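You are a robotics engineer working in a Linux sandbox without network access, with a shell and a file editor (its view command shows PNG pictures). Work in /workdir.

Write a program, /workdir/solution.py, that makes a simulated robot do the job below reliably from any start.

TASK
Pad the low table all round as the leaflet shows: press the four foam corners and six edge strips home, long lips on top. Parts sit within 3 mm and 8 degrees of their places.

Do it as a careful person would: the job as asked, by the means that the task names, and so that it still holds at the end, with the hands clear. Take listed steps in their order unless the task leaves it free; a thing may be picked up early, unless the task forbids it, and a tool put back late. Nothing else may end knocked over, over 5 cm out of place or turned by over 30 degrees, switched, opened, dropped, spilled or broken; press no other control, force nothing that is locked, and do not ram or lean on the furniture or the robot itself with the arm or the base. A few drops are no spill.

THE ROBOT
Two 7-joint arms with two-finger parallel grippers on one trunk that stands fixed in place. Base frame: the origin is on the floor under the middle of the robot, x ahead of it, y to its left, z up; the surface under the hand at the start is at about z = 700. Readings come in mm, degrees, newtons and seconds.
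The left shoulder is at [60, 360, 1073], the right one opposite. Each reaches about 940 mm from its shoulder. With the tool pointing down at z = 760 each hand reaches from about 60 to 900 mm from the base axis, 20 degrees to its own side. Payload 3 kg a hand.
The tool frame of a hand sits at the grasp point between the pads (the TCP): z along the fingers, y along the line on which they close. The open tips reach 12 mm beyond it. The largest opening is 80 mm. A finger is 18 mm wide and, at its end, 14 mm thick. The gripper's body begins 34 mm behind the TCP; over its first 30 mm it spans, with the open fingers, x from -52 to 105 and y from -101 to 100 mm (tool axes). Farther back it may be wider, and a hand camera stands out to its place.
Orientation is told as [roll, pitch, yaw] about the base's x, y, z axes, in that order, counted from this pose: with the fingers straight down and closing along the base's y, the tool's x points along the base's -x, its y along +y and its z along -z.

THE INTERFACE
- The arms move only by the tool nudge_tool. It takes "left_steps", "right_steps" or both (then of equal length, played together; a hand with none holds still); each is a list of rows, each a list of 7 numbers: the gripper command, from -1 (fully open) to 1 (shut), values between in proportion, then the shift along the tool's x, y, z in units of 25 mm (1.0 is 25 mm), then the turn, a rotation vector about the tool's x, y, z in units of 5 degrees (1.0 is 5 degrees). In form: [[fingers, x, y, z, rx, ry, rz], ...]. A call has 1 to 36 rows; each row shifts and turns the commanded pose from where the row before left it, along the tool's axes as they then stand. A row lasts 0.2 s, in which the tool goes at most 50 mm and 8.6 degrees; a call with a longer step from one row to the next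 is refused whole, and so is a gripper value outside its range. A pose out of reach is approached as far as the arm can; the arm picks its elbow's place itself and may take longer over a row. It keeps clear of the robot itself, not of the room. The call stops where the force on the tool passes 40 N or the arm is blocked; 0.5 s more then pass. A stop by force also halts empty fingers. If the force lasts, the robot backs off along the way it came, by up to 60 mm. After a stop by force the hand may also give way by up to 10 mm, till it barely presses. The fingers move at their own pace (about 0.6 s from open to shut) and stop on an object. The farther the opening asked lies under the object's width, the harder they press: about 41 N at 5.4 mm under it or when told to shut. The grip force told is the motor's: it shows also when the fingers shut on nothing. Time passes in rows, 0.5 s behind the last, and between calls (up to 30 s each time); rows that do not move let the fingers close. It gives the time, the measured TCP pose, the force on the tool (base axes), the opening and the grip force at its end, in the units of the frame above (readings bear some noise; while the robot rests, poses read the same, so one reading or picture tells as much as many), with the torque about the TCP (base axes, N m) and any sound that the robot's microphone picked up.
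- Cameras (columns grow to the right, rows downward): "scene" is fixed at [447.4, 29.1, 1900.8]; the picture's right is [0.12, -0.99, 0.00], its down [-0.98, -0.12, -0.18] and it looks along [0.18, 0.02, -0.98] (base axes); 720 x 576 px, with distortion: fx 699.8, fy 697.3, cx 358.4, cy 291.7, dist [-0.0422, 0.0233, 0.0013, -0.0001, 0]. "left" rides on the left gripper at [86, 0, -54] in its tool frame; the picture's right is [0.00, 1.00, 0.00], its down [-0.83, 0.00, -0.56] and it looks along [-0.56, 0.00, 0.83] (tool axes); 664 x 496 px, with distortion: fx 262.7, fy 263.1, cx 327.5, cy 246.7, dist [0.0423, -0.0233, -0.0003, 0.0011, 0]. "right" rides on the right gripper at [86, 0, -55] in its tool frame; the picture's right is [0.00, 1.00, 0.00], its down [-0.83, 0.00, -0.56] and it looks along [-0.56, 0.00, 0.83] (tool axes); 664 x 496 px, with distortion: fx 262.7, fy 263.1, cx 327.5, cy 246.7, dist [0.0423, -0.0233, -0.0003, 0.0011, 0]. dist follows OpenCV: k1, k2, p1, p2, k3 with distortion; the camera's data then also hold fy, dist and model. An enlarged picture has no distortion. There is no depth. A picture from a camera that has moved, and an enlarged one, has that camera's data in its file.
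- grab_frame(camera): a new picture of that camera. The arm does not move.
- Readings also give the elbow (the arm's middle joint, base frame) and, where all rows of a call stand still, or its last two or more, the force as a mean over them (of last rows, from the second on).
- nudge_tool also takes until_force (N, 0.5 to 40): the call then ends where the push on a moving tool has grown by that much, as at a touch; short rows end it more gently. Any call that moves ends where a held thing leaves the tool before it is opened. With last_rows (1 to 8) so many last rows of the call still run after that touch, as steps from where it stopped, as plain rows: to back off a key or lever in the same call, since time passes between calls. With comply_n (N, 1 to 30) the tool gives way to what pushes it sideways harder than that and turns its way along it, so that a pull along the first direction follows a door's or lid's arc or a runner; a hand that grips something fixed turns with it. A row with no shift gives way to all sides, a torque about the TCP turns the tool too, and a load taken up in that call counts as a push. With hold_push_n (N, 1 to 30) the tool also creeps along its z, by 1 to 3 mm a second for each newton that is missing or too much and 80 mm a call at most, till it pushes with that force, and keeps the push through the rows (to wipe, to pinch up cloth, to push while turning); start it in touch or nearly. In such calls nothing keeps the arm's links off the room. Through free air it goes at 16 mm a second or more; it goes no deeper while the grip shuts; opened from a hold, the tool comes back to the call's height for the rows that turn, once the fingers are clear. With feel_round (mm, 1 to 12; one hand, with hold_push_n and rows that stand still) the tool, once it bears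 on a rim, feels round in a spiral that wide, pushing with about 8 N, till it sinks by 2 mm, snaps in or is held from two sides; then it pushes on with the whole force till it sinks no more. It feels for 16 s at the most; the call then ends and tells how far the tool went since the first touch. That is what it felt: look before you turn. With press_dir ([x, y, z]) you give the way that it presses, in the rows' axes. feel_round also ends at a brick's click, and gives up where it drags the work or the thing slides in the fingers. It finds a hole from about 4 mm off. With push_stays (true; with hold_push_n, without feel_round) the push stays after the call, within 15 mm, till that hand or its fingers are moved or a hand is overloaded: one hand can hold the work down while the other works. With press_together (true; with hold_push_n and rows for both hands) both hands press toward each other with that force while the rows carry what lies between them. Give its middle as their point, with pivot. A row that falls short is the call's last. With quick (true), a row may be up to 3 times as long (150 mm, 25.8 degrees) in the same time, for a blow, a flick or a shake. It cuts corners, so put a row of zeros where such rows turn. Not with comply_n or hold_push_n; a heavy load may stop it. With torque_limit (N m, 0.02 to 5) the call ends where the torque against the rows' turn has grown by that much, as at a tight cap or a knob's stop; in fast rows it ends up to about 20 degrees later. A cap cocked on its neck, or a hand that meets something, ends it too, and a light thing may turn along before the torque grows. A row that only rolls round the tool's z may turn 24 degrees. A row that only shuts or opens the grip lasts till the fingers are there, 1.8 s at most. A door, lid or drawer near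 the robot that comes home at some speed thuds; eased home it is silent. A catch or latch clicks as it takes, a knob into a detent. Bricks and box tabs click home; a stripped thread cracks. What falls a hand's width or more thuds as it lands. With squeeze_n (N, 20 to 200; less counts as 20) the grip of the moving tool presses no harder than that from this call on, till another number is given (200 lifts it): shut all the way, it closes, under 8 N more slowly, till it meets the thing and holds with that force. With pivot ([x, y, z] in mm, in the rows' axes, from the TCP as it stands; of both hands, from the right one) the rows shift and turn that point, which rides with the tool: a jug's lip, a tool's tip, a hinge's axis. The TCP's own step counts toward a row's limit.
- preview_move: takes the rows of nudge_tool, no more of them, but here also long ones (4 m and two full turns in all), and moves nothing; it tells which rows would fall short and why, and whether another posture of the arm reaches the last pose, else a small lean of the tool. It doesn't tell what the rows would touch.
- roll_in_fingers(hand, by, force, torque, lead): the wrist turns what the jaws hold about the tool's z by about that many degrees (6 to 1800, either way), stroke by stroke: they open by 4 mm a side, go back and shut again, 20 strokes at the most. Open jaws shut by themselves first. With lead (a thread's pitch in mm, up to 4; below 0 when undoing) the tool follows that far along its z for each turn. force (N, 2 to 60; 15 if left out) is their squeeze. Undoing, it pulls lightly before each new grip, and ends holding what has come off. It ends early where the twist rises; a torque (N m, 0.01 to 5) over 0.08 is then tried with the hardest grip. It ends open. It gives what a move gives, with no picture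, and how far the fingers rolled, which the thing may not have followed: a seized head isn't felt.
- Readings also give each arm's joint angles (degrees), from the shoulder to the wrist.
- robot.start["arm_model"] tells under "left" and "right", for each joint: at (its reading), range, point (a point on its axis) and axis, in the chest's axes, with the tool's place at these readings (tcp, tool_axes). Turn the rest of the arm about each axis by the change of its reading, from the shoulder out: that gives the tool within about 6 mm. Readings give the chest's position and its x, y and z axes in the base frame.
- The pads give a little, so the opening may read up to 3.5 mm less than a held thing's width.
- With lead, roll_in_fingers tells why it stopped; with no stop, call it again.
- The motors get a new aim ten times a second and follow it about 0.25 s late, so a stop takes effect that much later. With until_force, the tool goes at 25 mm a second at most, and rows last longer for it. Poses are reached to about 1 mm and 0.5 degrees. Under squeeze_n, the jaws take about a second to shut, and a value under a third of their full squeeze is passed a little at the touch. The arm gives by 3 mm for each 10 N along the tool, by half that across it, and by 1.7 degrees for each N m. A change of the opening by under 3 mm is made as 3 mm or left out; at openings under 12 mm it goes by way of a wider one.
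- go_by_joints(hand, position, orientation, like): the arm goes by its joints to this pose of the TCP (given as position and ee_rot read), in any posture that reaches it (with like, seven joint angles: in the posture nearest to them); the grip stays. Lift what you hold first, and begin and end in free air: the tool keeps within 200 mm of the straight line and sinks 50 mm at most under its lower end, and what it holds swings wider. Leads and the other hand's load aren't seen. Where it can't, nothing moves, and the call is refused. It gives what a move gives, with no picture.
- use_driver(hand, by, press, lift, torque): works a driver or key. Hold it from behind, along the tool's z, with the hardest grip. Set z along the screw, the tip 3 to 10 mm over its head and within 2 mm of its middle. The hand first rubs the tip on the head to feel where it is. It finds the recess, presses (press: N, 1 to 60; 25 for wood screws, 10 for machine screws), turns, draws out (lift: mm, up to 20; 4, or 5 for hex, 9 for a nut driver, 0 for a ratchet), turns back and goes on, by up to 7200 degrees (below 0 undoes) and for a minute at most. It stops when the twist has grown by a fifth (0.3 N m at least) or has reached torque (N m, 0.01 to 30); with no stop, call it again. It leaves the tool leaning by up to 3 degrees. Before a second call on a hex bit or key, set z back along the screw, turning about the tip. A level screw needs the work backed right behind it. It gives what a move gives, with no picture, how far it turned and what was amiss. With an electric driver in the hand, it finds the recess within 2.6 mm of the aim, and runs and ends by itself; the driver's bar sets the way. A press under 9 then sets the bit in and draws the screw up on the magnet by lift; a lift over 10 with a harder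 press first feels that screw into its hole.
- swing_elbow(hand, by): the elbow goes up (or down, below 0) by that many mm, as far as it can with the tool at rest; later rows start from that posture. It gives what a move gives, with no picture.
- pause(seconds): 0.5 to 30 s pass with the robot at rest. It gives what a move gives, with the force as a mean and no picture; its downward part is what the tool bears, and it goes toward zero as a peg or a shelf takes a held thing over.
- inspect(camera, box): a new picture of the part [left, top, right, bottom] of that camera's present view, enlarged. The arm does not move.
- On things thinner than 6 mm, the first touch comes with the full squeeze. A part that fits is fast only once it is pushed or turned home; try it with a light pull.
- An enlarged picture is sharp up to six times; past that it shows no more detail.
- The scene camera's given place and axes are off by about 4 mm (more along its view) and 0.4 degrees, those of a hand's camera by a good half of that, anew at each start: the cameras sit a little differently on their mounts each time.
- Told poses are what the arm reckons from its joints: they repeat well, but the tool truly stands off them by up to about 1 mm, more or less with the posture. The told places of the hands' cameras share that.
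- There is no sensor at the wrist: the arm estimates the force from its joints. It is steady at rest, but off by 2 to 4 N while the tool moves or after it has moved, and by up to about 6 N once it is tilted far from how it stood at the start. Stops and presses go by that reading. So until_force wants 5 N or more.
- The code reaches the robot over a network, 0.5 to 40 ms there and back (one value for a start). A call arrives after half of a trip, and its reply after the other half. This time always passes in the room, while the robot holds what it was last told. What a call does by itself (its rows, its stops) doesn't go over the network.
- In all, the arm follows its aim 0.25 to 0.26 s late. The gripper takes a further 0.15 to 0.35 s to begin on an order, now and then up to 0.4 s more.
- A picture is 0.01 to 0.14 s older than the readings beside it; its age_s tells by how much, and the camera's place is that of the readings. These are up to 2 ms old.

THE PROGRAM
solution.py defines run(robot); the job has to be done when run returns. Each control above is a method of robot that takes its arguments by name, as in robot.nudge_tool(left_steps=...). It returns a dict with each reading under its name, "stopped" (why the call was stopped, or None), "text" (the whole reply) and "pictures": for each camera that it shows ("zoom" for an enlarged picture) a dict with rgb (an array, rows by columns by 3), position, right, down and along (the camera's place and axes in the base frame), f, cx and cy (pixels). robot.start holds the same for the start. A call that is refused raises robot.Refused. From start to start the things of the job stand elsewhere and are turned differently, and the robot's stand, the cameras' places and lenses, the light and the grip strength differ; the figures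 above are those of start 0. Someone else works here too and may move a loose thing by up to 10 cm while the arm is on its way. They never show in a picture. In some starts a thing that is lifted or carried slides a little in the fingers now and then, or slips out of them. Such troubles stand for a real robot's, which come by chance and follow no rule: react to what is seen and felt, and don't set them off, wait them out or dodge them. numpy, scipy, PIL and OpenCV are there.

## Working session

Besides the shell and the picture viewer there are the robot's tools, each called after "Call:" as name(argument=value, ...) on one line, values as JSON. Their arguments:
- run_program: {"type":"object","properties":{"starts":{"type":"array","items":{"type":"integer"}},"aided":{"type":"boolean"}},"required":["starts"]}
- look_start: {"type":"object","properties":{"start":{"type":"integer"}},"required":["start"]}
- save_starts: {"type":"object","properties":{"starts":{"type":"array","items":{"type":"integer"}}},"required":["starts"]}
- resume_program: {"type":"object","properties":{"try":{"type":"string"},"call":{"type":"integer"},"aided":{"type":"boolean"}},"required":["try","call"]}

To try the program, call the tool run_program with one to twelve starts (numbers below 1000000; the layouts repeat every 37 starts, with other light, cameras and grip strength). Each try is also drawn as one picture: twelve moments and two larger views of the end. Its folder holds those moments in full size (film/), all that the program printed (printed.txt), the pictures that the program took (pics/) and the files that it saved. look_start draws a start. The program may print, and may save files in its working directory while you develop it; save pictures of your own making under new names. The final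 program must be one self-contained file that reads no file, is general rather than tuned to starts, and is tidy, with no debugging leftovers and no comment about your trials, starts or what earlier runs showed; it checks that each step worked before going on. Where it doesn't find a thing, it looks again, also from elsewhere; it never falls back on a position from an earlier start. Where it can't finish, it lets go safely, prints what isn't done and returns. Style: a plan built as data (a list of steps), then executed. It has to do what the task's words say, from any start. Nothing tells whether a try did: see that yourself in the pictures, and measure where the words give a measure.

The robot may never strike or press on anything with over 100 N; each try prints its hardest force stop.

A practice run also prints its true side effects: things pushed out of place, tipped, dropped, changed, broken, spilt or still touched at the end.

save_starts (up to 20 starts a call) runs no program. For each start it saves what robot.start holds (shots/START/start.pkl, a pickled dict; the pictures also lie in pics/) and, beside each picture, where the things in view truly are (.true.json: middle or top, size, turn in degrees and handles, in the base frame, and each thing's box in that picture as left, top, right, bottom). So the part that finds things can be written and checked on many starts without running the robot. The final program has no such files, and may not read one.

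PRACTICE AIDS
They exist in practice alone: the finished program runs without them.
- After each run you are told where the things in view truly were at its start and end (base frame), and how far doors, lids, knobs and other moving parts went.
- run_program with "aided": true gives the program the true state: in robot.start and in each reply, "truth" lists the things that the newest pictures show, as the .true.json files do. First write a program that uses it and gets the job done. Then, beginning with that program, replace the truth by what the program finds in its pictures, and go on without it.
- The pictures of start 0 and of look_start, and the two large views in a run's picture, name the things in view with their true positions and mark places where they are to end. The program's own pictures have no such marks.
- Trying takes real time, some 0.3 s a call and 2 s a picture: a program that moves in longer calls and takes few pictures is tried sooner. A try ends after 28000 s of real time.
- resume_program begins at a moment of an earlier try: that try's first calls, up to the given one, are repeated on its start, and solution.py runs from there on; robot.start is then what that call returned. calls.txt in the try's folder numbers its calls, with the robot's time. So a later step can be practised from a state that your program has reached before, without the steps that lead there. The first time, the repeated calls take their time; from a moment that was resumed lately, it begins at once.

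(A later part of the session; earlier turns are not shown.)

Call:
run_program(starts=[2,29,4,16,23,32,36,10,12,15,17,18], aided=true)

```text
start 2: the program ran to its end; ended at 1371 s after 966 calls; force stops 0; side effects: none; picture: runs/035_start2/film.png
truly, at the start (base frame, mm): low table middle [678.0, 41.0, 788.0], turned 91.0 degrees; foam corner piece middle [568.0, 305.0, 732.0], turned 41.0 degrees; foam corner piece middle [567.0, -256.0, 732.0], turned 44.0 degrees; foam corner piece middle [567.0, -354.0, 732.0], turned 47.0 degrees; foam corner piece middle [566.0, 399.0, 732.0], turned 50.0 degrees; foam edge strip middle [661.0, 365.0, 732.0], turned -88.0 degrees; foam edge strip middle [661.0, -305.0, 732.0], turned -93.0 degrees; foam edge strip middle [733.0, 365.0, 732.0], turned -91.0 degrees; foam edge strip middle [733.0, -305.0, 732.0], turned -88.0 degrees; foam edge strip middle [805.0, 365.0, 732.0], turned -93.0 degrees; foam edge strip middle [805.0, -305.0, 732.0], turned -91.0 degrees
truly, at the end (base frame, mm): low table middle [679.0, 43.0, 788.0], turned 91.0 degrees; foam corner piece middle [785.0, 225.0, 855.0], turned 136.0 degrees; foam corner piece middle [793.0, -135.0, 855.0], turned 46.0 degrees; foam corner piece middle [574.0, -140.0, 855.0], turned -44.0 degrees; foam corner piece middle [565.0, 220.0, 855.0], turned -134.0 degrees; foam edge strip middle [675.0, 232.0, 855.0], turned -179.0 degrees; foam edge strip middle [684.0, -147.0, 855.0], turned 1.0 degrees; foam edge strip middle [797.0, 116.0, 855.0], turned 91.0 degrees; foam edge strip middle [558.0, 110.0, 855.0], turned -89.0 degrees; foam edge strip middle [800.0, -25.0, 855.0], turned 91.0 degrees; foam edge strip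 middle [562.0, -31.0, 855.0], turned -89.0 degrees; spray bottle trigger middle [784.0, -731.0, 925.0], turned to -0.0 degrees (shut 0.0, open 20.0); sponge middle [522.0, -485.0, 716.0]; spare corner guard middle [559.0, -589.0, 719.0], turned -134.0 degrees; guard tray middle [605.0, -645.0, 717.0], turned -90.0 degrees; spray bottle middle [790.0, -695.0, 835.0], turned 80.0 degrees
truly, parts that move: spray bottle trigger turns from 0 (shut) to 20 (open) degrees: -0 at the start, -0 to -0 on the way, -0 at the end
press on one strip of the first long side: the strip does not go onto the edge
press on one strip of the first long side: the strip does not go onto the edge
press on one strip of the second long side: the strip does not go onto the edge

start 29: the program ran to its end; ended at 1517 s after 1143 calls; force stops 0; side effects: none; picture: runs/035_start29/film.png
truly, at the start (base frame, mm): low table middle [608.0, 128.0, 788.0], turned -92.0 degrees; foam corner piece middle [568.0, 405.0, 732.0], turned 41.0 degrees; foam corner piece middle [567.0, -156.0, 732.0], turned 44.0 degrees; foam corner piece middle [567.0, -254.0, 732.0], turned 47.0 degrees; foam corner piece middle [566.0, 499.0, 732.0], turned 50.0 degrees; foam edge strip middle [661.0, 465.0, 732.0], turned -88.0 degrees; foam edge strip middle [661.0, -205.0, 732.0], turned -93.0 degrees; foam edge strip middle [733.0, 465.0, 732.0], turned -91.0 degrees; foam edge strip middle [733.0, -205.0, 732.0], turned -88.0 degrees; foam edge strip middle [805.0, 465.0, 732.0], turned -93.0 degrees; foam edge strip middle [805.0, -205.0, 732.0], turned -91.0 degrees
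truly, at the end (base frame, mm): low table middle [571.0, 102.0, 787.0], turned -84.0 degrees; foam corner piece middle [656.0, 295.0, 854.0], turned 141.0 degrees; foam corner piece middle [473.0, -85.0, 853.0], turned -39.0 degrees; foam corner piece middle [691.0, -63.0, 872.0], turned 51.0 degrees; foam corner piece middle [438.0, 273.0, 835.0], turned -129.0 degrees; foam edge strip middle [546.0, 294.0, 844.0], turned -174.0 degrees; foam edge strip middle [583.0, -84.0, 863.0], turned 6.0 degrees; foam edge strip middle [676.0, 187.0, 861.0], turned 96.0 degrees; foam edge strip middle [441.0, 158.0, 840.0], turned -84.0 degrees; foam edge strip middle [690.0, 47.0, 868.0], turned 96.0 degrees; foam edge strip middle [807.0, -204.0, 732.0], turned -91.0 degrees; spray bottle trigger middle [784.0, -631.0, 925.0], turned to -0.0 degrees (shut 0.0, open 20.0); spare corner guard middle [559.0, -489.0, 719.0], turned -134.0 degrees; guard tray middle [605.0, -545.0, 717.0], turned -90.0 degrees; spray bottle middle [790.0, -595.0, 835.0], turned 80.0 degrees; sponge middle [522.0, -385.0, 716.0]
truly, parts that move: spray bottle trigger turns from 0 (shut) to 20 (open) degrees: -0 at the start, -0 to -0 on the way, -0 at the end
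press on one corner of the second long side: the corner does not go onto the edge
press on one corner of the second long side: the corner does not go onto the edge
press on one corner of the second long side: the corner does not go onto the edge
press on one strip of the second long side: the strip does not go onto the edge
press on one strip of the second long side: the strip does not go onto the edge
press on one strip of the second long side: the hands are in each other's way
press on one strip of the second long side: the strip has not snapped on
press on one strip of the second long side: the strip has not snapped on
Not done: press on one strip of the second long side; press on the other strip of the second long side; put the table back; take the hands away

start 4: the program ran to its end; ended at 761 s after 490 calls; force stops 1, the hardest at 40 N; side effects: none; picture: runs/035_start4/film.png
truly, at the start (base frame, mm): low table middle [546.0, 28.0, 780.0], turned 170.0 degrees; foam corner piece middle [568.0, 305.0, 732.0], turned 41.0 degrees; foam corner piece middle [567.0, -256.0, 732.0], turned 44.0 degrees; foam corner piece middle [567.0, -354.0, 732.0], turned 47.0 degrees; foam corner piece middle [566.0, 399.0, 732.0], turned 50.0 degrees; foam edge strip middle [661.0, 365.0, 732.0], turned -88.0 degrees; foam edge strip middle [661.0, -305.0, 732.0], turned -93.0 degrees; foam edge strip middle [733.0, 365.0, 732.0], turned -91.0 degrees; foam edge strip middle [733.0, -305.0, 732.0], turned -88.0 degrees; foam edge strip middle [805.0, 365.0, 732.0], turned -93.0 degrees; foam edge strip middle [805.0, -305.0, 732.0], turned -91.0 degrees; sponge middle [522.0, -485.0, 716.0]
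truly, at the end (base frame, mm): low table middle [805.0, 133.0, 788.0], turned -124.0 degrees; foam corner piece middle [611.0, 45.0, 855.0], turned -78.0 degrees; foam corner piece middle [997.0, 221.0, 855.0], turned 101.0 degrees; foam corner piece middle [795.0, -78.0, 855.0], turned 11.0 degrees; foam corner piece middle [815.0, 344.0, 855.0], turned -169.0 degrees; foam edge strip middle [661.0, 365.0, 732.0], turned -88.0 degrees; foam edge strip middle [791.0, 54.0, 878.0], turned 56.0 degrees; foam edge strip middle [733.0, 365.0, 732.0], turned -91.0 degrees; foam edge strip middle [944.0, 124.0, 855.0], turned 56.0 degrees; foam edge strip middle [806.0, 372.0, 732.0], turned -91.0 degrees; foam edge strip middle [865.0, 8.0, 855.0], turned 56.0 degrees; sponge middle [522.0, -485.0, 716.0]; spare corner guard middle [559.0, -589.0, 719.0], turned -134.0 degrees; guard tray middle [605.0, -645.0, 717.0], turned -90.0 degrees; spray bottle middle [790.0, -695.0, 835.0], turned 80.0 degrees; spare corner guard middle [652.0, -703.0, 719.0], turned 44.0 degrees
truly, parts that move: spray bottle trigger turns from 0 (shut) to 20 (open) degrees: -0 at the start, -0 to -0 on the way, -0 at the end
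press on one strip of the first long side: the strip is not where it was
press on the other corner of the second long side: the corner does not go onto the edge
press on the other corner of the second long side: the left hand has no free way
press on the other corner of the second long side: the left hand has no free way
press on the other corner of the second long side: the left hand has no free way
press on the other corner of the second long side: the left hand has no free way
Not done: press on the other corner of the second long side; press on the strip of one short side; press on the strip of the other short side; press on one strip of the second long side; press on the other strip of the second long side; put the table back; take the hands away

start 16: the program ran to its end; ended at 685 s after 427 calls; force stops 1, the hardest at 40 N; side effects: none; picture: runs/035_start16/film.png
truly, at the start (base frame, mm): low table middle [560.0, 87.0, 780.0], turned -16.0 degrees; foam corner piece middle [568.0, 355.0, 732.0], turned 41.0 degrees; foam corner piece middle [567.0, -206.0, 732.0], turned 44.0 degrees; foam corner piece middle [567.0, -304.0, 732.0], turned 47.0 degrees; foam corner piece middle [566.0, 449.0, 732.0], turned 50.0 degrees; foam edge strip middle [661.0, 415.0, 732.0], turned -88.0 degrees; foam edge strip middle [661.0, -255.0, 732.0], turned -93.0 degrees; foam edge strip middle [733.0, 415.0, 732.0], turned -91.0 degrees; foam edge strip middle [733.0, -255.0, 732.0], turned -88.0 degrees; foam edge strip middle [805.0, 415.0, 732.0], turned -93.0 degrees; foam edge strip middle [805.0, -255.0, 732.0], turned -91.0 degrees
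truly, at the end (base frame, mm): low table middle [567.0, 53.0, 780.0], turned 7.0 degrees; foam corner piece middle [568.0, 355.0, 732.0], turned 41.0 degrees; foam corner piece middle [755.0, -34.0, 857.0], turned 52.0 degrees; foam corner piece middle [389.0, -85.0, 836.0], turned -31.0 degrees; foam corner piece middle [566.0, 449.0, 732.0], turned 50.0 degrees; foam edge strip middle [661.0, 415.0, 732.0], turned -88.0 degrees; foam edge strip middle [648.0, -57.0, 851.0], turned 7.0 degrees; foam edge strip middle [468.0, 65.0, 865.0], turned -143.0 degrees; foam edge strip middle [641.0, 27.0, 874.0], turned 7.0 degrees; foam edge strip middle [546.0, 77.0, 863.0], turned 37.0 degrees; foam edge strip middle [554.0, -101.0, 726.0], turned -10.0 degrees; spray bottle trigger middle [783.0, -681.0, 925.0], turned to -0.0 degrees (shut 0.0, open 20.0); spare corner guard middle [559.0, -539.0, 719.0], turned -134.0 degrees; sponge middle [522.0, -435.0, 716.0]; guard tray middle [605.0, -595.0, 717.0], turned -90.0 degrees; spray bottle middle [790.0, -645.0, 835.0], turned 80.0 degrees
truly, parts that move: spray bottle trigger turns from 0 (shut) to 20 (open) degrees: -0 at the start, -0 to -0 on the way, -0 at the end
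press on the other corner of the first long side: the table is not where it was
press on the other strip of the first long side: the table has moved
press on the other strip of the first long side: the table has moved
press on the other strip of the first long side: stopped in row 17 (right hand): the held thing left the tool; the commanded pose is now the measured one
press on the other strip of the first long side: the strip is not where it was
press on the other strip of the first long side: the strip is not where it was
Not done: press on the other strip of the first long side; press on one corner of the second long side; press on the other corner of the second long side; press on the strip of one short side; press on the strip of the other short side; press on one strip of the second long side; press on the other strip of the second long side; put the table back; take the hands away

start 23: the program ran to its end; ended at 1458 s after 1091 calls; force stops 1, the hardest at 40 N; side effects: none; picture: runs/035_start23/film.png
truly, at the start (base frame, mm): low table middle [660.0, 30.0, 788.0], turned -90.0 degrees; foam corner piece middle [568.0, 305.0, 732.0], turned 41.0 degrees; foam corner piece middle [567.0, -256.0, 732.0], turned 44.0 degrees; foam corner piece middle [567.0, -354.0, 732.0], turned 47.0 degrees; foam corner piece middle [566.0, 399.0, 732.0], turned 50.0 degrees; foam edge strip middle [661.0, 365.0, 732.0], turned -88.0 degrees; foam edge strip middle [661.0, -305.0, 732.0], turned -93.0 degrees; foam edge strip middle [733.0, 365.0, 732.0], turned -91.0 degrees; foam edge strip middle [733.0, -305.0, 732.0], turned -88.0 degrees; foam edge strip middle [805.0, 365.0, 732.0], turned -93.0 degrees; foam edge strip middle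 [805.0, -305.0, 732.0], turned -91.0 degrees
truly, at the end (base frame, mm): low table middle [662.0, 27.0, 788.0], turned -89.0 degrees; foam corner piece middle [769.0, 210.0, 855.0], turned 136.0 degrees; foam corner piece middle [776.0, -151.0, 855.0], turned 46.0 degrees; foam corner piece middle [556.0, -155.0, 855.0], turned -44.0 degrees; foam corner piece middle [549.0, 205.0, 855.0], turned -134.0 degrees; foam edge strip middle [659.0, 217.0, 855.0], turned -179.0 degrees; foam edge strip middle [666.0, -162.0, 855.0], turned 1.0 degrees; foam edge strip middle [545.0, -45.0, 855.0], turned -89.0 degrees; foam edge strip middle [542.0, 95.0, 855.0], turned -89.0 degrees; foam edge strip middle [780.0, 100.0, 855.0], turned 91.0 degrees; foam edge strip middle [783.0, -41.0, 855.0], turned 91.0 degrees; sponge middle [522.0, -485.0, 716.0]; spare corner guard middle [559.0, -589.0, 719.0], turned -134.0 degrees; guard tray middle [605.0, -645.0, 717.0], turned -90.0 degrees; spray bottle middle [790.0, -695.0, 835.0], turned 80.0 degrees; spare corner guard middle [652.0, -703.0, 719.0], turned 44.0 degrees
truly, parts that move: spray bottle trigger turns from 0 (shut) to 20 (open) degrees: -0 at the start, -0 to -0 on the way, -0 at the end
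press on one strip of the second long side: the strip does not go onto the edge
press on one strip of the second long side: the strip does not go onto the edge
press on one strip of the second long side: the strip does not go onto the edge
press on one strip of the second long side: the strip does not go onto the edge

start 32: the program ran to its end; ended at 1094 s after 764 calls; force stops 0; side effects: none; picture: runs/035_start32/film.png
truly, at the start (base frame, mm): low table middle [692.0, 174.0, 788.0], turned -11.0 degrees; foam corner piece middle [618.0, 455.0, 732.0], turned 41.0 degrees; foam corner piece middle [617.0, -106.0, 732.0], turned 44.0 degrees; foam corner piece middle [617.0, -204.0, 732.0], turned 47.0 degrees; foam corner piece middle [616.0, 549.0, 732.0], turned 50.0 degrees; foam edge strip middle [711.0, 515.0, 732.0], turned -88.0 degrees; foam edge strip middle [711.0, -155.0, 732.0], turned -93.0 degrees; foam edge strip middle [783.0, 515.0, 732.0], turned -91.0 degrees; foam edge strip middle [783.0, -155.0, 732.0], turned -88.0 degrees; foam edge strip middle [855.0, 515.0, 732.0], turned -93.0 degrees; foam edge strip middle [855.0, -155.0, 732.0], turned -91.0 degrees
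truly, at the end (base frame, mm): low table middle [693.0, 174.0, 788.0], turned -11.0 degrees; foam corner piece middle [538.0, 317.0, 855.0], turned -146.0 degrees; foam corner piece middle [495.0, 101.0, 855.0], turned -56.0 degrees; foam corner piece middle [849.0, 31.0, 855.0], turned 34.0 degrees; foam corner piece middle [892.0, 247.0, 855.0], turned 124.0 degrees; foam edge strip middle [786.0, 277.0, 855.0], turned 169.0 degrees; foam edge strip middle [739.0, 43.0, 855.0], turned -11.0 degrees; foam edge strip middle [880.0, 137.0, 855.0], turned 79.0 degrees; foam edge strip middle [601.0, 71.0, 855.0], turned -11.0 degrees; foam edge strip middle [648.0, 305.0, 855.0], turned 169.0 degrees; foam edge strip middle [507.0, 211.0, 855.0], turned -101.0 degrees; spray bottle trigger middle [834.0, -581.0, 925.0], turned to -0.0 degrees (shut 0.0, open 20.0); spare corner guard middle [609.0, -439.0, 719.0], turned -134.0 degrees; guard tray middle [655.0, -495.0, 717.0], turned -90.0 degrees; spare corner guard middle [702.0, -553.0, 719.0], turned 44.0 degrees; sponge middle [572.0, -335.0, 716.0]
truly, parts that move: spray bottle trigger turns from 0 (shut) to 20 (open) degrees: -0 at the start, -0 to -0 on the way, -0 at the end
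press on the strip of one short side: the strip is not where it was
press on the strip of the other short side: stopped in row 3 (right hand): the held thing left the tool; the commanded pose is now the measured one

start 36: the program ran to its end; ended at 642 s after 467 calls; force stops 0; side effects: none; picture: runs/035_start36/film.png
truly, at the start (base frame, mm): low table middle [710.0, 80.0, 788.0], turned -90.0 degrees; foam corner piece middle [618.0, 355.0, 732.0], turned 41.0 degrees; foam corner piece middle [617.0, -206.0, 732.0], turned 44.0 degrees; foam corner piece middle [617.0, -304.0, 732.0], turned 47.0 degrees; foam corner piece middle [616.0, 449.0, 732.0], turned 50.0 degrees; foam edge strip middle [711.0, 415.0, 732.0], turned -88.0 degrees; foam edge strip middle [711.0, -255.0, 732.0], turned -93.0 degrees; foam edge strip middle [783.0, 415.0, 732.0], turned -91.0 degrees; foam edge strip middle [783.0, -255.0, 732.0], turned -88.0 degrees; foam edge strip middle [855.0, 415.0, 732.0], turned -93.0 degrees; foam edge strip middle [855.0, -255.0, 732.0], turned -91.0 degrees; sponge middle [572.0, -435.0, 716.0]
truly, at the end (base frame, mm): low table middle [550.0, 85.0, 781.0], turned -92.0 degrees; foam corner piece middle [659.0, 262.0, 856.0], turned 133.0 degrees; foam corner piece middle [617.0, -206.0, 732.0], turned 44.0 degrees; foam corner piece middle [647.0, -98.0, 858.0], turned 43.0 degrees; foam corner piece middle [616.0, 449.0, 732.0], turned 50.0 degrees; foam edge strip middle [711.0, 415.0, 732.0], turned -88.0 degrees; foam edge strip middle [711.0, -255.0, 732.0], turned -93.0 degrees; foam edge strip middle [783.0, 415.0, 732.0], turned -91.0 degrees; foam edge strip middle [783.0, -255.0,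 732.0], turned -88.0 degrees; foam edge strip middle [664.0, 146.0, 858.0], turned 88.0 degrees; foam edge strip middle [855.0, -255.0, 732.0], turned -91.0 degrees; spare corner guard middle [609.0, -539.0, 719.0], turned -134.0 degrees; sponge middle [572.0, -435.0, 716.0]; guard tray middle [655.0, -595.0, 717.0], turned -90.0 degrees; spare corner guard middle [702.0, -653.0, 719.0], turned 44.0 degrees; spray bottle middle [840.0, -645.0, 835.0], turned 80.0 degrees
truly, parts that move: spray bottle trigger turns from 0 (shut) to 20 (open) degrees: -0 at the start, -0 to -0 on the way, -0 at the end
press on one strip of the first long side: the strip has not snapped on
press on one strip of the first long side: the strip has not snapped on
press on one strip of the first long side: the strip has not snapped on
press on one strip of the first long side: the strip has not snapped on
press on one strip of the first long side: the strip has not snapped on
Not done: press on one strip of the first long side; press on the other strip of the first long side; press on one corner of the second long side; press on the other corner of the second long side; press on the strip of one short side; press on the strip of the other short side; press on one strip of the second long side; press on the other strip of the second long side; put the table back; take the hands away

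start 10: the program ran to its end; ended at 1122 s after 844 calls; force stops 0; side effects: none; picture: runs/035_start10/film.png
truly, at the start (base frame, mm): low table middle [650.0, 153.0, 780.0], turned -8.0 degrees; foam corner piece middle [668.0, 455.0, 732.0], turned 41.0 degrees; foam corner piece middle [667.0, -106.0, 732.0], turned 44.0 degrees; foam corner piece middle [667.0, -204.0, 732.0], turned 47.0 degrees; foam corner piece middle [666.0, 549.0, 732.0], turned 50.0 degrees; foam edge strip middle [761.0, 515.0, 732.0], turned -88.0 degrees; foam edge strip middle [761.0, -155.0, 732.0], turned -93.0 degrees; foam edge strip middle [833.0, 515.0, 732.0], turned -91.0 degrees; foam edge strip middle [833.0, -155.0, 732.0], turned -88.0 degrees; foam edge strip middle [905.0, 514.0, 732.0], turned -93.0 degrees; foam edge strip middle [905.0, -155.0, 732.0], turned -91.0 degrees
truly, at the end (base frame, mm): low table middle [652.0, 155.0, 780.0], turned -8.0 degrees; foam corner piece middle [841.0, 240.0, 857.0], turned 127.0 degrees; foam corner piece middle [455.0, 72.0, 837.0], turned -53.0 degrees; foam corner piece middle [811.0, 22.0, 857.0], turned 37.0 degrees; foam corner piece middle [485.0, 289.0, 837.0], turned -143.0 degrees; foam edge strip middle [836.0, 130.0, 858.0], turned 82.0 degrees; foam edge strip middle [702.0, 28.0, 851.0], turned -8.0 degrees; foam edge strip middle [734.0, 264.0, 851.0], turned 172.0 degrees; foam edge strip middle [562.0, 47.0, 843.0], turned -8.0 degrees; foam edge strip middle [595.0, 284.0, 843.0], turned 172.0 degrees; foam edge strip middle [460.0, 182.0, 837.0], turned -98.0 degrees; spray bottle trigger middle [884.0, -581.0, 925.0], turned to -0.0 degrees (shut 0.0, open 20.0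); spare corner guard middle [659.0, -439.0, 719.0], turned -134.0 degrees; guard tray middle [705.0, -495.0, 717.0], turned -90.0 degrees; sponge middle [622.0, -335.0, 716.0]; spare corner guard middle [752.0, -553.0, 719.0], turned 44.0 degrees
truly, parts that move: spray bottle trigger turns from 0 (shut) to 20 (open) degrees: -0 at the start, -0 to -0 on the way, -0 at the end
press on one strip of the first long side: the strip is not where it was
press on the other corner of the second long side: the corner does not go onto the edge

start 12: the program ran to its end; ended at 586 s after 436 calls; force stops 1, the hardest at 40 N; side effects: none; picture: runs/035_start12/film.png
truly, at the start (base frame, mm): low table middle [605.0, 126.0, 787.0], turned -9.0 degrees; foam corner piece middle [568.0, 405.0, 732.0], turned 41.0 degrees; foam corner piece middle [567.0, -156.0, 732.0], turned 44.0 degrees; foam corner piece middle [567.0, -254.0, 732.0], turned 47.0 degrees; foam corner piece middle [566.0, 499.0, 732.0], turned 50.0 degrees; foam edge strip middle [661.0, 465.0, 732.0], turned -88.0 degrees; foam edge strip middle [661.0, -205.0, 732.0], turned -93.0 degrees; foam edge strip middle [733.0, 465.0, 732.0], turned -91.0 degrees; foam edge strip middle [733.0, -205.0, 732.0], turned -88.0 degrees; foam edge strip middle [805.0, 465.0, 732.0], turned -93.0 degrees; foam edge strip middle [805.0, -205.0, 732.0], turned -91.0 degrees
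truly, at the end (base frame, mm): low table middle [541.0, 125.0, 780.0], turned 13.0 degrees; foam corner piece middle [386.0, -23.0, 837.0], turned -32.0 degrees; foam corner piece middle [842.0, 56.0, 732.0], turned 105.0 degrees; foam corner piece middle [737.0, 57.0, 857.0], turned 58.0 degrees; foam corner piece middle [688.0, 271.0, 857.0], turned 148.0 degrees; foam edge strip middle [661.0, 465.0, 732.0], turned -88.0 degrees; foam edge strip middle [632.0, 23.0, 851.0], turned 13.0 degrees; foam edge strip middle [733.0, 465.0, 732.0], turned -91.0 degrees; foam edge strip middle [495.0, -8.0, 843.0], turned 13.0 degrees; foam edge strip middle [805.0, 465.0, 732.0], turned -93.0 degrees; foam edge strip middle [805.0, -205.0, 732.0], turned -91.0 degrees; spray bottle trigger middle [784.0, -631.0, 925.0], turned to -0.0 degrees (shut 0.0, open 20.0); spare corner guard middle [559.0, -489.0, 719.0], turned -134.0 degrees; guard tray middle [605.0, -545.0, 717.0], turned -90.0 degrees; spray bottle middle [790.0, -595.0, 835.0], turned 80.0 degrees; sponge middle [522.0, -385.0, 716.0]
truly, parts that move: spray bottle trigger turns from 0 (shut) to 20 (open) degrees: -0 at the start, -0 to -0 on the way, -0 at the end
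press on one corner of the first long side: stopped in row 4 (right hand): the held thing left the tool; the commanded pose is now the measured one
press on the other corner of the first long side: the corner is not where it was
press on the other corner of the second long side: no corner can be brought there
press on the other corner of the second long side: no corner can be brought there
press on the other corner of the second long side: no corner can be brought there
press on the other corner of the second long side: no corner can be brought there
press on the other corner of the second long side: no corner can be brought there
Not done: press on the other corner of the second long side; press on the strip of one short side; press on the strip of the other short side; press on one strip of the second long side; press on the other strip of the second long side; put the table back; take the hands away

start 15: the program ran to its end; ended at 939 s after 693 calls; force stops 0; side effects: none; picture: runs/035_start15/film.png
truly, at the start (base frame, mm): low table middle [637.0, -66.0, 780.0], turned -180.0 degrees; foam corner piece middle [618.0, 255.0, 732.0], turned 41.0 degrees; foam corner piece middle [617.0, -306.0, 732.0], turned 44.0 degrees; foam corner piece middle [617.0, -404.0, 732.0], turned 47.0 degrees; foam corner piece middle [616.0, 349.0, 732.0], turned 50.0 degrees; foam edge strip middle [711.0, 315.0, 732.0], turned -88.0 degrees; foam edge strip middle [711.0, -355.0, 732.0], turned -93.0 degrees; foam edge strip middle [783.0, 315.0, 732.0], turned -91.0 degrees; foam edge strip middle [783.0, -355.0, 732.0], turned -88.0 degrees; foam edge strip middle [855.0, 315.0, 732.0], turned -93.0 degrees; foam edge strip middle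 [855.0, -355.0, 732.0], turned -91.0 degrees
truly, at the end (base frame, mm): low table middle [637.0, -67.0, 780.0], turned -180.0 degrees; foam corner piece middle [813.0, 43.0, 857.0], turned 135.0 degrees; foam corner piece middle [454.0, -178.0, 837.0], turned -45.0 degrees; foam corner piece middle [814.0, -176.0, 857.0], turned 45.0 degrees; foam corner piece middle [453.0, 42.0, 837.0], turned -135.0 degrees; foam edge strip middle [444.0, -68.0, 837.0], turned -90.0 degrees; foam edge strip middle [704.0, -186.0, 851.0], turned 0.0 degrees; foam edge strip middle [703.0, 53.0, 851.0], turned -180.0 degrees; foam edge strip middle [563.0, -187.0, 843.0], turned 0.0 degrees; foam edge strip middle [562.0, 52.0, 843.0], turned -180.0 degrees; foam edge strip middle [823.0, -66.0, 858.0], turned 90.0 degrees; sponge middle [572.0, -535.0, 716.0]; spare corner guard middle [609.0, -639.0, 719.0], turned -134.0 degrees; spray bottle trigger middle [834.0, -781.0, 925.0], turned to -0.0 degrees (shut 0.0, open 20.0); guard tray middle [655.0, -695.0, 717.0], turned -90.0 degrees
truly, parts that move: spray bottle trigger turns from 0 (shut) to 20 (open) degrees: -0 at the start, -0 to -0 on the way, -0 at the end
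press on the other strip of the first long side: the strip is not in the fingers

start 17: the program ran to its end; ended at 946 s after 691 calls; force stops 0; side effects: none; picture: runs/035_start17/film.png
truly, at the start (base frame, mm): low table middle [637.0, 66.0, 780.0], turned -171.0 degrees; foam corner piece middle [668.0, 405.0, 732.0], turned 41.0 degrees; foam corner piece middle [667.0, -156.0, 732.0], turned 44.0 degrees; foam corner piece middle [667.0, -254.0, 732.0], turned 47.0 degrees; foam corner piece middle [666.0, 499.0, 732.0], turned 50.0 degrees; foam edge strip middle [761.0, 465.0, 732.0], turned -88.0 degrees; foam edge strip middle [761.0, -205.0, 732.0], turned -93.0 degrees; foam edge strip middle [833.0, 465.0, 732.0], turned -91.0 degrees; foam edge strip middle [833.0, -205.0, 732.0], turned -88.0 degrees; foam edge strip middle [905.0, 464.0, 732.0], turned -93.0 degrees; foam edge strip middle [905.0, -205.0, 732.0], turned -91.0 degrees; sponge middle [622.0, -385.0, 716.0]; spare corner guard middle [659.0, -489.0, 719.0], turned -134.0 degrees
truly, at the end (base frame, mm): low table middle [638.0, 66.0, 780.0], turned -171.0 degrees; foam corner piece middle [796.0, 201.0, 857.0], turned 143.0 degrees; foam corner piece middle [440.0, 148.0, 837.0], turned -126.0 degrees; foam corner piece middle [472.0, -69.0, 837.0], turned -37.0 degrees; foam corner piece middle [828.0, -16.0, 857.0], turned 54.0 degrees; foam edge strip middle [822.0, 94.0, 858.0], turned 99.0 degrees; foam edge strip middle [721.0, -42.0, 851.0], turned 9.0 degrees; foam edge strip middle [686.0, 194.0, 851.0], turned -171.0 degrees; foam edge strip middle [582.0, -63.0, 843.0], turned 9.0 degrees; foam edge strip middle [547.0, 173.0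, 843.0], turned -171.0 degrees; foam edge strip middle [447.0, 38.0, 837.0], turned -81.0 degrees; spare corner guard middle [659.0, -489.0, 719.0], turned -134.0 degrees; spray bottle trigger middle [884.0, -631.0, 925.0], turned to -0.0 degrees (shut 0.0, open 20.0); sponge middle [622.0, -385.0, 716.0]; guard tray middle [705.0, -545.0, 717.0], turned -90.0 degrees; spare corner guard middle [752.0, -603.0, 719.0], turned 44.0 degrees
truly, parts that move: spray bottle trigger turns from 0 (shut) to 20 (open) degrees: -0 at the start, -0 to -0 on the way, -0 at the end

start 18: the program ran to its end; ended at 1010 s after 782 calls; force stops 0; side effects: none; picture: runs/035_start18/film.png
truly, at the start (base frame, mm): low table middle [594.0, 46.0, 787.0], turned 14.0 degrees; foam corner piece middle [568.0, 355.0, 732.0], turned 41.0 degrees; foam corner piece middle [567.0, -206.0, 732.0], turned 44.0 degrees; foam corner piece middle [567.0, -304.0, 732.0], turned 47.0 degrees; foam corner piece middle [566.0, 449.0, 732.0], turned 50.0 degrees; foam edge strip middle [661.0, 415.0, 732.0], turned -88.0 degrees; foam edge strip middle [661.0, -255.0, 732.0], turned -93.0 degrees; foam edge strip middle [733.0, 415.0, 732.0], turned -91.0 degrees; foam edge strip middle [733.0, -255.0, 732.0], turned -88.0 degrees; foam edge strip middle [805.0, 415.0, 732.0], turned -93.0 degrees; foam edge strip middle [805.0, -255.0, 732.0], turned -91.0 degrees
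truly, at the end (base frame, mm): low table middle [550.0, 56.0, 780.0], turned 22.0 degrees; foam corner piece middle [672.0, 224.0, 857.0], turned 157.0 degrees; foam corner piece middle [421.0, -114.0, 837.0], turned -23.0 degrees; foam corner piece middle [755.0, 21.0, 857.0], turned 67.0 degrees; foam corner piece middle [339.0, 89.0, 837.0], turned -113.0 degrees; foam edge strip middle [723.0, 126.0, 858.0], turned 112.0 degrees; foam edge strip middle [657.0, -29.0, 851.0], turned 22.0 degrees; foam edge strip middle [567.0, 192.0, 851.0], turned -158.0 degrees; foam edge strip middle [526.0, -82.0, 843.0], turned 22.0 degrees; foam edge strip middle [437.0, 139.0, 843.0], turned -158.0 degrees; foam edge strip middle [371.0, -16.0, 837.0], turned -68.0 degrees; spray bottle trigger middle [784.0, -681.0, 925.0], turned to -0.0 degrees (shut 0.0, open 20.0); spare corner guard middle [559.0, -539.0, 719.0], turned -134.0 degrees; sponge middle [522.0, -435.0, 716.0]; guard tray middle [605.0, -595.0, 717.0], turned -90.0 degrees; spray bottle middle [790.0, -645.0, 835.0], turned 80.0 degrees
truly, parts that move: spray bottle trigger turns from 0 (shut) to 20 (open) degrees: -0 at the start, -0 to -0 on the way, -0 at the end
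press on the strip of the other short side: stopped in row 3 (right hand): the force on the tool changed by as much as was asked; the commanded pose now lies on the row's line, as far along as the tool got
press on the strip of the other short side: stopped in row 3 (right hand): the force on the tool changed by as much as was asked; the commanded pose now lies on the row's line, as far along as the tool got
```

```bash
cd /workdir && for s in 2 29 23 10 4 36; do echo == $s; grep -B1 -A3 "push_home False" runs/035_start$s/log.txt | grep -v "stopped in row\|rest_on\|TROUBLE\|^--\|t=" | sed 's/  */ /g' | cut -c1-330 | head -15; done
```

```text
== 2
 #225 push_home False past 1.55 F -8.88 [ 8. -1.7 7. ] hold [-14.8 2.7 6.4] curve -10:2 -9:5 -8:6 -7:8 -6:9/-0.2 -6:10/-0.1 -5:12/-0.0 -4:12/-0.0 -2:14/-0.1 -1:15/-0.1 -1:17/-0.1 0:18/0.0 2:17/-0.1 2:20/-0.2 4:20/0.0 4:21/-0.1 5:22/-0.1 6:25/0.0 7:27/-0.1 8:28/0.1 8:29/-0.1 9:30/-0.1 6:17/0.1 4:12/-0.1 3:9/-0.2 2:6
 #226 fit strip left ok 0.90 121 moved [-1. 2.7 -2.2 -0.9 2.9 -0.4] err [-1.6 3.1 -0.4] dyaw -0.2 tilt 9.9/80 open 34.0 16.4N gap 1.2
 #226 fit table None ok 0.89 32 moved [-1.5 5.8 0.1 0. -0.1 -0. ] err [-1.4 -4.8 -1.5] dyaw 0.2 tilt 6.3/5 
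 #316 push_home False past 1.33 F -10.38 [10.2 -0.4 2.9] hold [-17.1 3. 2.1] curve -10:2 -9:3 -7:2 -6:4 -6:7 -5:8 -4:10/0.0 -3:11/0.0 -2:13/0.1 -2:15/0.1 -1:15/0.1 -0:17/0.0 1:19/-0.0 2:21/0.2 3:23/-0.0 4:22/0.1 5:24/-0.0 6:26/-0.1 6:28/0.1 7:29/0.0 8:32/-0.1 5:18/-0.1 3:11/0.0 1:8
 #317 fit strip left ok 0.94 119 moved [-0. 1.9 -0.4 -1. -0.5 -0.5] err [-1.5 2.4 0.3] dyaw 0.2 tilt 6.1/78 open 35.9 16.3N gap -0.9
 #317 fit table None ok 0.88 25 moved [-0. 6. 0.3 -0.2 -0.3 0.3] err [-1.4 -4. -1.4] dyaw 0.8 tilt 6.5/6 
 #799 push_home False past 3.81 F -8.51 [-8.1 4.2 1.8] hold [8.3 0.2 0.1] curve -11:3 -9:2 -7:3 -5:3 -3:2 -2:3 -1:3 0:4 1:6 1:7 2:9/-0.3 3:11/-0.4 3:13/-0.4 3:16/-0.3 4:19/-0.4 4:20/-0.4 4:24/-0.4 4:25/-0.3 4:28/-0.3 5:28/-0.3 5:31/-0.3 5:16/-0.1 4:10/-0.1 4:7
 #800 fit strip right ok 1.00 93 moved [-0.6 -0.4 1.9 -0.7 -4.9 -0.6] err [-1.1 0.4 1.4] dyaw -0.1 tilt 10.4/100 open 35.6 15.7N gap -1.6
 #800 fit table None FAIL 0.68 18 moved [0. 0. 0. 0. 0. 0.] err [1. 3.8 0.1] dyaw -0.0 tilt 5.9/6 
== 29
 #368 push_home False past 10.3 F -9.97 [-7.4 7.7 4.5] hold [ 8.8 -11.8 0.8] curve -13:2 -13:5 -13:8 -11:10/0.3 -10:12/0.3 -9:13/0.3 -8:13/0.3 -6:13/0.3 -6:15/0.2 -5:17/0.2 -4:18/0.1 -3:18/0.1 -2:19/0.1 -1:21/0.1 0:23/0.1 2:25/0.1 2:26/0.1 4:26/0.0 6:27/0.1 11:13/0.1 12:16/0.1 12:21/0.2 10:9
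 #369 fit corner left ok 0.96 110 moved [ 0.7 1.1 0.1 0.4 -1. 2.3] err [-0.7 -0.5 -0.2] dyaw -0.3 tilt 7.5/96 open 67.7 18.5N gap 0.0
 #369 fit table None FAIL 0.94 16 moved [0. 0. 0. 0. 0. 0.] err [ 7.8 10.7 1.5] dyaw 1.8 tilt 6.4/6 
 #452 push_home False past 6.54 F -9.07 [-6.6 6.7 1.6] hold [ 8.9 -9.8 2. ] curve -10:6 -9:6 -9:8 -8:10/-0.1 -5:11/-0.2 -4:10/-0.2 -3:13/-0.2 -3:14/-0.2 -2:16/-0.2 -1:16/-0.2 0:18/-0.2 2:11/-0.1 5:14/-0.2 5:18/-0.3 6:20/-0.3 7:20/-0.3 8:23/-0.3 9:24/-0.2 10:26/-0.3 11:27/-0.4 12:29/-0.3 12:30/-0.2 10:15/-0.0 8:10/0.0 7:8
 #453 fit corner left ok 0.95 104 moved [ 0.2 -0.1 -0.3 -0.4 -0.6 0.3] err [-0.5 -0.7 -0.2] dyaw -0.3 tilt 6.3/96 open 66.0 16.6N gap -1.1
 #453 fit table None FAIL 0.00 0 moved [0. 0. 0. 0. 0. 0.] err [ 6.5 12.9 1.7] dyaw 2.0 tilt 6.3/6 
 #541 push_home False past 2.17 F -8.29 [-6.8 5. 0.8] hold [ 6.5 -10.3 2.5] curve -13:1 -12:4 -11:6 -9:6 -8:6 -6:5 -6:6 -4:8 -4:11/-0.2 -3:12/-0.2 -2:15/-0.3 -1:14/-0.2 0:16/-0.3 1:17/-0.2 2:20/-0.3 3:21/-0.2 4:21/-0.3 5:23/-0.4 6:25/-0.3 7:25/-0.2 8:27/-0.2 8:31/-0.2 5:14/-0.1 3:10/-0.0 2:8
 #542 fit corner left ok 0.99 105 moved [ 0. 0.4 0.1 -1.2 -0.2 0.3] err [ 0.7 0. -0.6] dyaw 0.4 tilt 6.4/97 open 66.0 18.9N gap -1.5
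 #542 fit table None FAIL 0.12 2 moved [0. 0. 0. 0. 0. 0.] err [ 6. 10.5 0.3] dyaw 3.0 tilt 6.5/6 
 #874 push_home False past 7.81 F -8.78 [-9.3 3.3 1.9] hold [ 9.4 -0.8 -1.2] curve -9:5 -8:5 -7:5 -5:5 -4:5 -3:5 -1:4 1:4 1:7 3:6 4:7 5:8 5:10/-0.3 6:12/-0.3 7:14/-0.3 7:15/-0.3 8:16/-0.3 8:18/-0.3 8:22/-0.3 8:24/-0.3 8:28/-0.3 9:30/-0.3 8:13/-0.1 8:8
 #875 fit strip right ok 0.95 105 moved [-0.3 -0.2 0.1 -0.5 0.9 -1.1] err [0.4 0.4 1.1] dyaw -0.1 tilt 4.8/97 open 35.7 17.0N gap 0.7
 #875 fit table None FAIL 0.53 11 moved [0. 0. 0. 0. 0. 0.] err [0.4 5.4 1.9] dyaw 0.8 tilt 5.7/6 
 #960 push_home False past 5.22 F -8.83 [-9.6 0.6 7.3] hold [ 2.3 -0.9 -0.4] curve -10:1 -8:2 -7:3 -6:2 -5:6 -3:4 -3:7 -1:6 0:6 1:5 2:6 3:10/-0.5 3:11/-0.5 3:14/-0.5 3:18/-0.5 4:20/-0.5 5:23/-0.4 5:25/-0.4 5:27/-0.4 6:30/-0.4 6:11/-0.2 5:7
 #961 fit strip right ok 0.98 81 moved [ 0.1 -0.2 0.3 -0.2 -0.7 -1.2] err [0.9 0.4 1.5] dyaw -0.5 tilt 6.7/95 open 36.0 17.5N gap -1.7
 #961 fit table None FAIL 0.66 13 moved [0. 0. 0. 0. 0. 0.] err [1.1 1.9 1.6] dyaw 0.7 tilt 5.7/5 
== 23
 #482 push_home False past -1.28 F -9.45 [ 2.2 9.2 -0.8] hold [ -5. -12.5 4.5] curve -9:3 -8:3 -7:2 -7:6 -6:7 -5:8 -5:10/-0.1 -4:11/-0.2 -3:13/-0.1 -3:15/-0.2 -2:16/-0.2 -1:17/-0.1 -0:20/-0.2 -0:23/-0.2 0:23/-0.1 1:25/-0.1 1:27/-0.2 2:29/-0.2 3:31/-0.2 1:16/-0.1 0:12/-0.1 -1:9
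 #483 fit strip left ok 0.95 102 moved [ 0.4 -0.5 -0.6 -0.6 -1. -0.6] err [-0.8 -1. 0.8] dyaw -0.3 tilt 6.1/83 open 35.9 16.4N gap -2.1
 #483 fit table None ok 0.72 26 moved [-4.7 1. 0.2 0.1 -0.1 -0.3] err [ 1.4 -0.7 1.1] dyaw 0.0 tilt 6.5/6 
 #648 push_home False past 8.96 F -6.65 [-6. 2.9 -1.6] hold [11.8 -0.5 2.3] curve -15:0 -13:1 -12:1 -10:1 -9:1 -7:1 -6:0 -5:0 -3:-1 -2:1 -0:1 2:1 2:1 3:3 4:4 4:6 5:9 5:10/-0.2 6:11/-0.2 6:12/-0.3 7:14/-0.3 8:15/-0.2 8:17/-0.2 9:18/-0.2 10:20/-0.2 10:21/-0.2 11:22/-0.2 12:24/-0.2 12:26/-0.3 11:16/-0.2 10:12/-0.1 9:8
 #649 fit strip right ok 0.97 74 moved [ 0. -0.2 0.1 -0.6 -2.1 -0.3] err [-1.7 0.1 1.5] dyaw 0.0 tilt 8.5/98 open 35.7 16.8N gap -0.0
 #649 fit table None ok 0.69 21 moved [-0.7 -3.1 -0.5 -0.2 0.4 -1.6] err [-2. 6.9 1.3] dyaw -1.8 tilt 6.5/6 
 #743 push_home False past 9.28 F -5.94 [-6.2 1.6 4.2] hold [10.4 -0.6 2.1] curve -10:2 -9:2 -7:2 -6:4 -4:3 -2:3 -1:2 0:2 1:3 3:3 3:5 5:4 5:7 6:9 6:11/-0.2 7:13/-0.2 8:13/-0.1 9:16/-0.1 10:17/-0.0 10:20/-0.1 11:21/-0.1 11:23/-0.1 11:25/-0.2 12:27/-0.2 12:29/-0.2 12:31/-0.2 11:19/0.0 10:10/0.1 9:7
 #744 fit strip right ok 1.00 71 moved [ 0.4 -0.3 0.3 0.3 -0.6 0. ] err [-1.9 0.3 1.6] dyaw -0.2 tilt 6.5/96 open 35.7 16.4N gap -1.3
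 #744 fit table None ok 0.72 20 moved [-0.5 -4. -0.5 -0.2 0.3 -1.5] err [-1.9 6.4 1.4] dyaw -2.0 tilt 6.4/6 
 #840 push_home False past 7.79 F -7.11 [-7.7 0.3 4.1] hold [7.3 0.9 1.7] curve -11:2 -10:4 -7:2 -6:2 -4:2 -3:2 -0:3 1:3 3:3 3:5 4:7 4:8 5:9/-0.2 6:11/-0.3 6:12/-0.3 7:14/-0.3 8:15/-0.3 8:16/-0.3 8:19/-0.3 9:21/-0.3 9:22/-0.3 10:24/-0.2 10:27/-0.2 10:29/-0.2 10:32/-0.1 9:18/-0.0 8:9/0.0 8:7
 #841 fit strip right ok 0.98 91 moved [-0.2 0.1 1.2 -0.5 -4.1 -0.2] err [-1.2 -0.1 0.9] dyaw 0.2 tilt 10.2/100 open 35.5 17.8N gap -1.2
 #841 fit table None ok 0.65 20 moved [-0.4 -2.9 -0.4 -0. 0.2 -1.3] err [-1.7 5.4 1.4] dyaw -1.1 tilt 6.5/6 
 #936 push_home False past 8.9 F -7.97 [-8.4 1.1 5.5] hold [12.3 0. 2.2] curve -11:5 -10:6 -8:6 -7:6 -6:6 -5:6 -2:5 -1:6 -0:5 2:6 3:6 3:9 4:11/-0.3 5:11/-0.4 6:12/-0.3 6:14/-0.3 7:15/-0.2 8:17/-0.2 9:18/-0.2 9:20/-0.2 10:21/-0.2 11:24/-0.2 11:25/-0.2 12:26/-0.2 12:28/-0.2 11:16/-0.1 10:12/-0.1 9:8
 #937 fit strip right ok 0.96 86 moved [-0.1 0.3 0.5 0.1 2.2 -0.4] err [-1.1 1.2 0.5] dyaw 0.2 tilt 2.8/100 open 35.4 15.8N gap 1.1
 #937 fit table None FAIL 0.28 7 moved [0. 0. 0. 0. 0. 0.] err [-3.4 10.6 2.6] dyaw 0.1 tilt 5.6/6 
== 10
 #313 push_home False past 5.31 F -7.39 [ 2.8 -7.2 6.1] hold [-5.3 16.1 4. ] curve -12:3 -12:4 -9:3 -8:4 -6:3 -5:6 -4:6 -3:5 -2:9 -1:10/-0.2 -0:12/-0.1 1:15/-0.3 1:16/-0.3 2:19/-0.1 3:21/-0.3 3:23/-0.2 4:25/-0.2 5:28/-0.2 6:28/-0.1 7:30/-0.1 7:31/-0.1 6:11/-0.2 5:8
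 #314 fit strip right ok 0.92 73 moved [-0.2 0.1 1.9 0.1 0.3 0.1] err [-0.6 -2. 0.1] dyaw -0.1 tilt 3.5/98 open 35.3 15.5N gap 0.6
 #314 fit table None ok 0.83 36 moved [0.8 6.8 0.2 0.1 0.4 0.1] err [ 2. -1. 0.7] dyaw 0.3 tilt 2.7/3 
 #462 push_home False past 0.67 F -9.58 [-11.7 1.8 10. ] hold [12.1 -5.8 0.2] curve -11:8 -10:8 -8:9 -7:10/-0.3 -7:13/-0.4 -6:12/-0.4 -4:13/-0.5 -3:17/-0.5 -2:14/-0.6 -1:18/-0.5 -0:23/-0.6 1:21/-0.8 2:23/-0.8 3:24/-0.9 4:26/-0.8 4:29/-0.8 5:29/-0.8 7:30/-1.1 5:13/-0.8 2:10/-0.6 1:9
 #463 fit corner left ok 0.99 103 moved [-0.1 0.5 0.2 0.3 -0.8 0. ] err [-0.3 1.3 0.6] dyaw -0.1 tilt 4.1/93 open 65.3 16.2N gap -2.2
 #463 fit table None FAIL 1.00 14 moved [0. 0. 0. 0. 0. 0.] err [-13. 7.9 3.3] dyaw 0.6 tilt 3.5/3 
== 4
 #444 push_home False past 9.06 F -5.01 [-7.6 -1.7 12. ] hold [14.1 -4.8 1.7] curve -20:-1 -20:2 -19:4 -17:5 -17:3 -15:6 -14:4 -13:6 -11:6 -10:7 -10:9 -9:10/-0.2 -8:12/-0.3 -7:14/-0.3 -6:16/-0.2 -5:17/-0.3 -3:18/-0.4 -3:20/-0.3 -1:23/-0.3 -1:23/-0.4 0:23/-0.5 2:22/-0.6 5:18/-0.5 6:16/-0.5 8:16/-0.4 9:16/-0.3 10:21/-0.2 10:24/-0.
 #445 fit corner left ok 0.95 94 moved [-0.3 -0.4 -0.5 0.7 -0.6 -0.3] err [-0.1 0.2 0.3] dyaw 0.4 tilt 3.9/93 open 65.5 20.6N gap -0.7
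 #445 fit table None FAIL 0.50 14 moved [0. 0. 0. 0. 0. 0.] err [-5.2 9.7 0.7] dyaw 0.2 tilt 3.0/3 
== 36
 #247 push_home False past 6.9 F -9.22 [8.9 3.2 4. ] hold [-10.8 0.5 2.3] curve -9:1 -9:4 -7:3 -6:3 -6:5 -4:3 -2:5 -1:5 0:4 1:6 2:9 2:10/0.2 4:11/0.3 4:11/0.2 5:14/0.2 6:14/0.2 7:16/0.2 8:18/0.2 9:20/0.1 10:21/0.1 11:22/0.1 12:25/0.1 12:26/0.0 10:12/-0.1 8:10/-0.1 7:8
 #248 fit strip left ok 1.00 99 moved [ 0.8 0.3 -0.2 0.6 -1.5 0.2] err [-0.1 -1.1 0.1] dyaw 0.3 tilt 5.0/85 open 33.9 18.3N gap -1.3
 #248 fit table None ok 0.72 20 moved [-0. 5. -0.6 0.3 0.4 0.8] err [-0.5 -2.6 -1.5] dyaw 0.9 tilt 5.8/5 
 #252 fit strip table ok 0.94 113 moved [ 0.4 0.3 -0.5 0.4 -0.6 0.3] err [-3.2 -1.1 0.9] dyaw 0.2 tilt 4.7/85 
 #278 push_home False past 8.59 F -8.48 [8.3 0.9 2.2] hold [-11. -1.2 1.8] curve -9:1 -8:-0 -7:1 -5:-0 -4:-0 -2:0 -1:-0 0:1 2:1 3:0 3:3 4:6 5:8 6:8 6:10/-0.1 7:13/-0.0 8:13/-0.0 8:16/-0.1 10:17/-0.0 10:16/0.0 11:20/-0.0 12:22/0.0 10:11/-0.0 9:7
 #298 fit strip table ok 0.93 85 moved [ 0.2 0.2 -0.3 0.3 0.4 0.2] err [-2.7 -0.6 1.4] dyaw 0.1 tilt 4.8/85 
 #325 push_home False past 7.83 F -8.85 [ 8.9 1.2 -0.1] hold [-10.7 1. -2.4] curve -9:-0 -8:-0 -7:-0 -6:0 -4:0 -2:1 -1:0 0:0 2:-0 4:1 4:-0 5:6 5:8 6:9 7:10/0.2 8:11/0.3 8:14/0.3 9:16/0.2 10:18/0.3 11:19/0.3 12:20/0.2 12:22/0.2 10:11/0.1 9:10/0.2 8:8
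 #344 fit strip table ok 0.94 87 moved [ 0.1 0.2 -0.1 0.1 0.3 0. ] err [-2.6 -0.3 1.2] dyaw -0.3 tilt 5.1/85 
 #371 push_home False past 8.41 F -8.47 [8.4 1.1 1.5] hold [-11.7 0. -3.4] curve -9:0 -9:-1 -7:0 -5:-0 -4:-1 -2:-0 -1:-0 0:-0 1:-1 3:-0 4:1 5:5 5:6 6:7 7:8 8:10/0.2 8:11/0.2 10:14/0.2 10:15/0.1 11:17/0.1 12:19/0.2 13:20/0.2 11:12/0.2 10:9/0.2 8:7
 #389 fit strip table ok 0.92 89 moved [ 0.2 0.2 -0.3 -0. 0.4 0. ] err [-2.3 -0.4 1. ] dyaw 0.5 tilt 5.4/85 
 #416 push_home False past 7.81 F -7.17 [7.1 2.3 2.1] hold [-9.5 1.1 -1.3] curve -10:1 -8:0 -7:0 -5:0 -4:1 -3:0 -1:0 -0:1 2:1 3:-0 4:1 5:4 5:8 6:9 7:11/0.4 7:12/0.4 8:14/0.4 9:15/0.5 10:16/0.5 11:18/0.5 12:19/0.5 13:20/0.5 11:14/0.4 9:9/0.3 8:6
 #435 fit strip table ok 0.94 88 moved [ 0.2 0.2 -0.2 0.1 0.4 0. ] err [-2.9 -0.1 0.8] dyaw 0.2 tilt 5.7/85 
 #461 push_home False past 9.79 F -10.29 [10.2 2.8 2.7] hold [-11.7 0. -3.3] curve -10:-1 -9:-2 -7:-2 -6:-1 -4:-0 -3:-1 -2:-1 0:-1 2:-1 3:-1 5:-1 5:2 5:5 6:7 7:10/0.2 8:11/0.2 9:13/0.3 9:14/0.3 10:14/0.3 11:16/0.3 12:17/0.2 12:19/0.2 11:11/0.3 10:9
```

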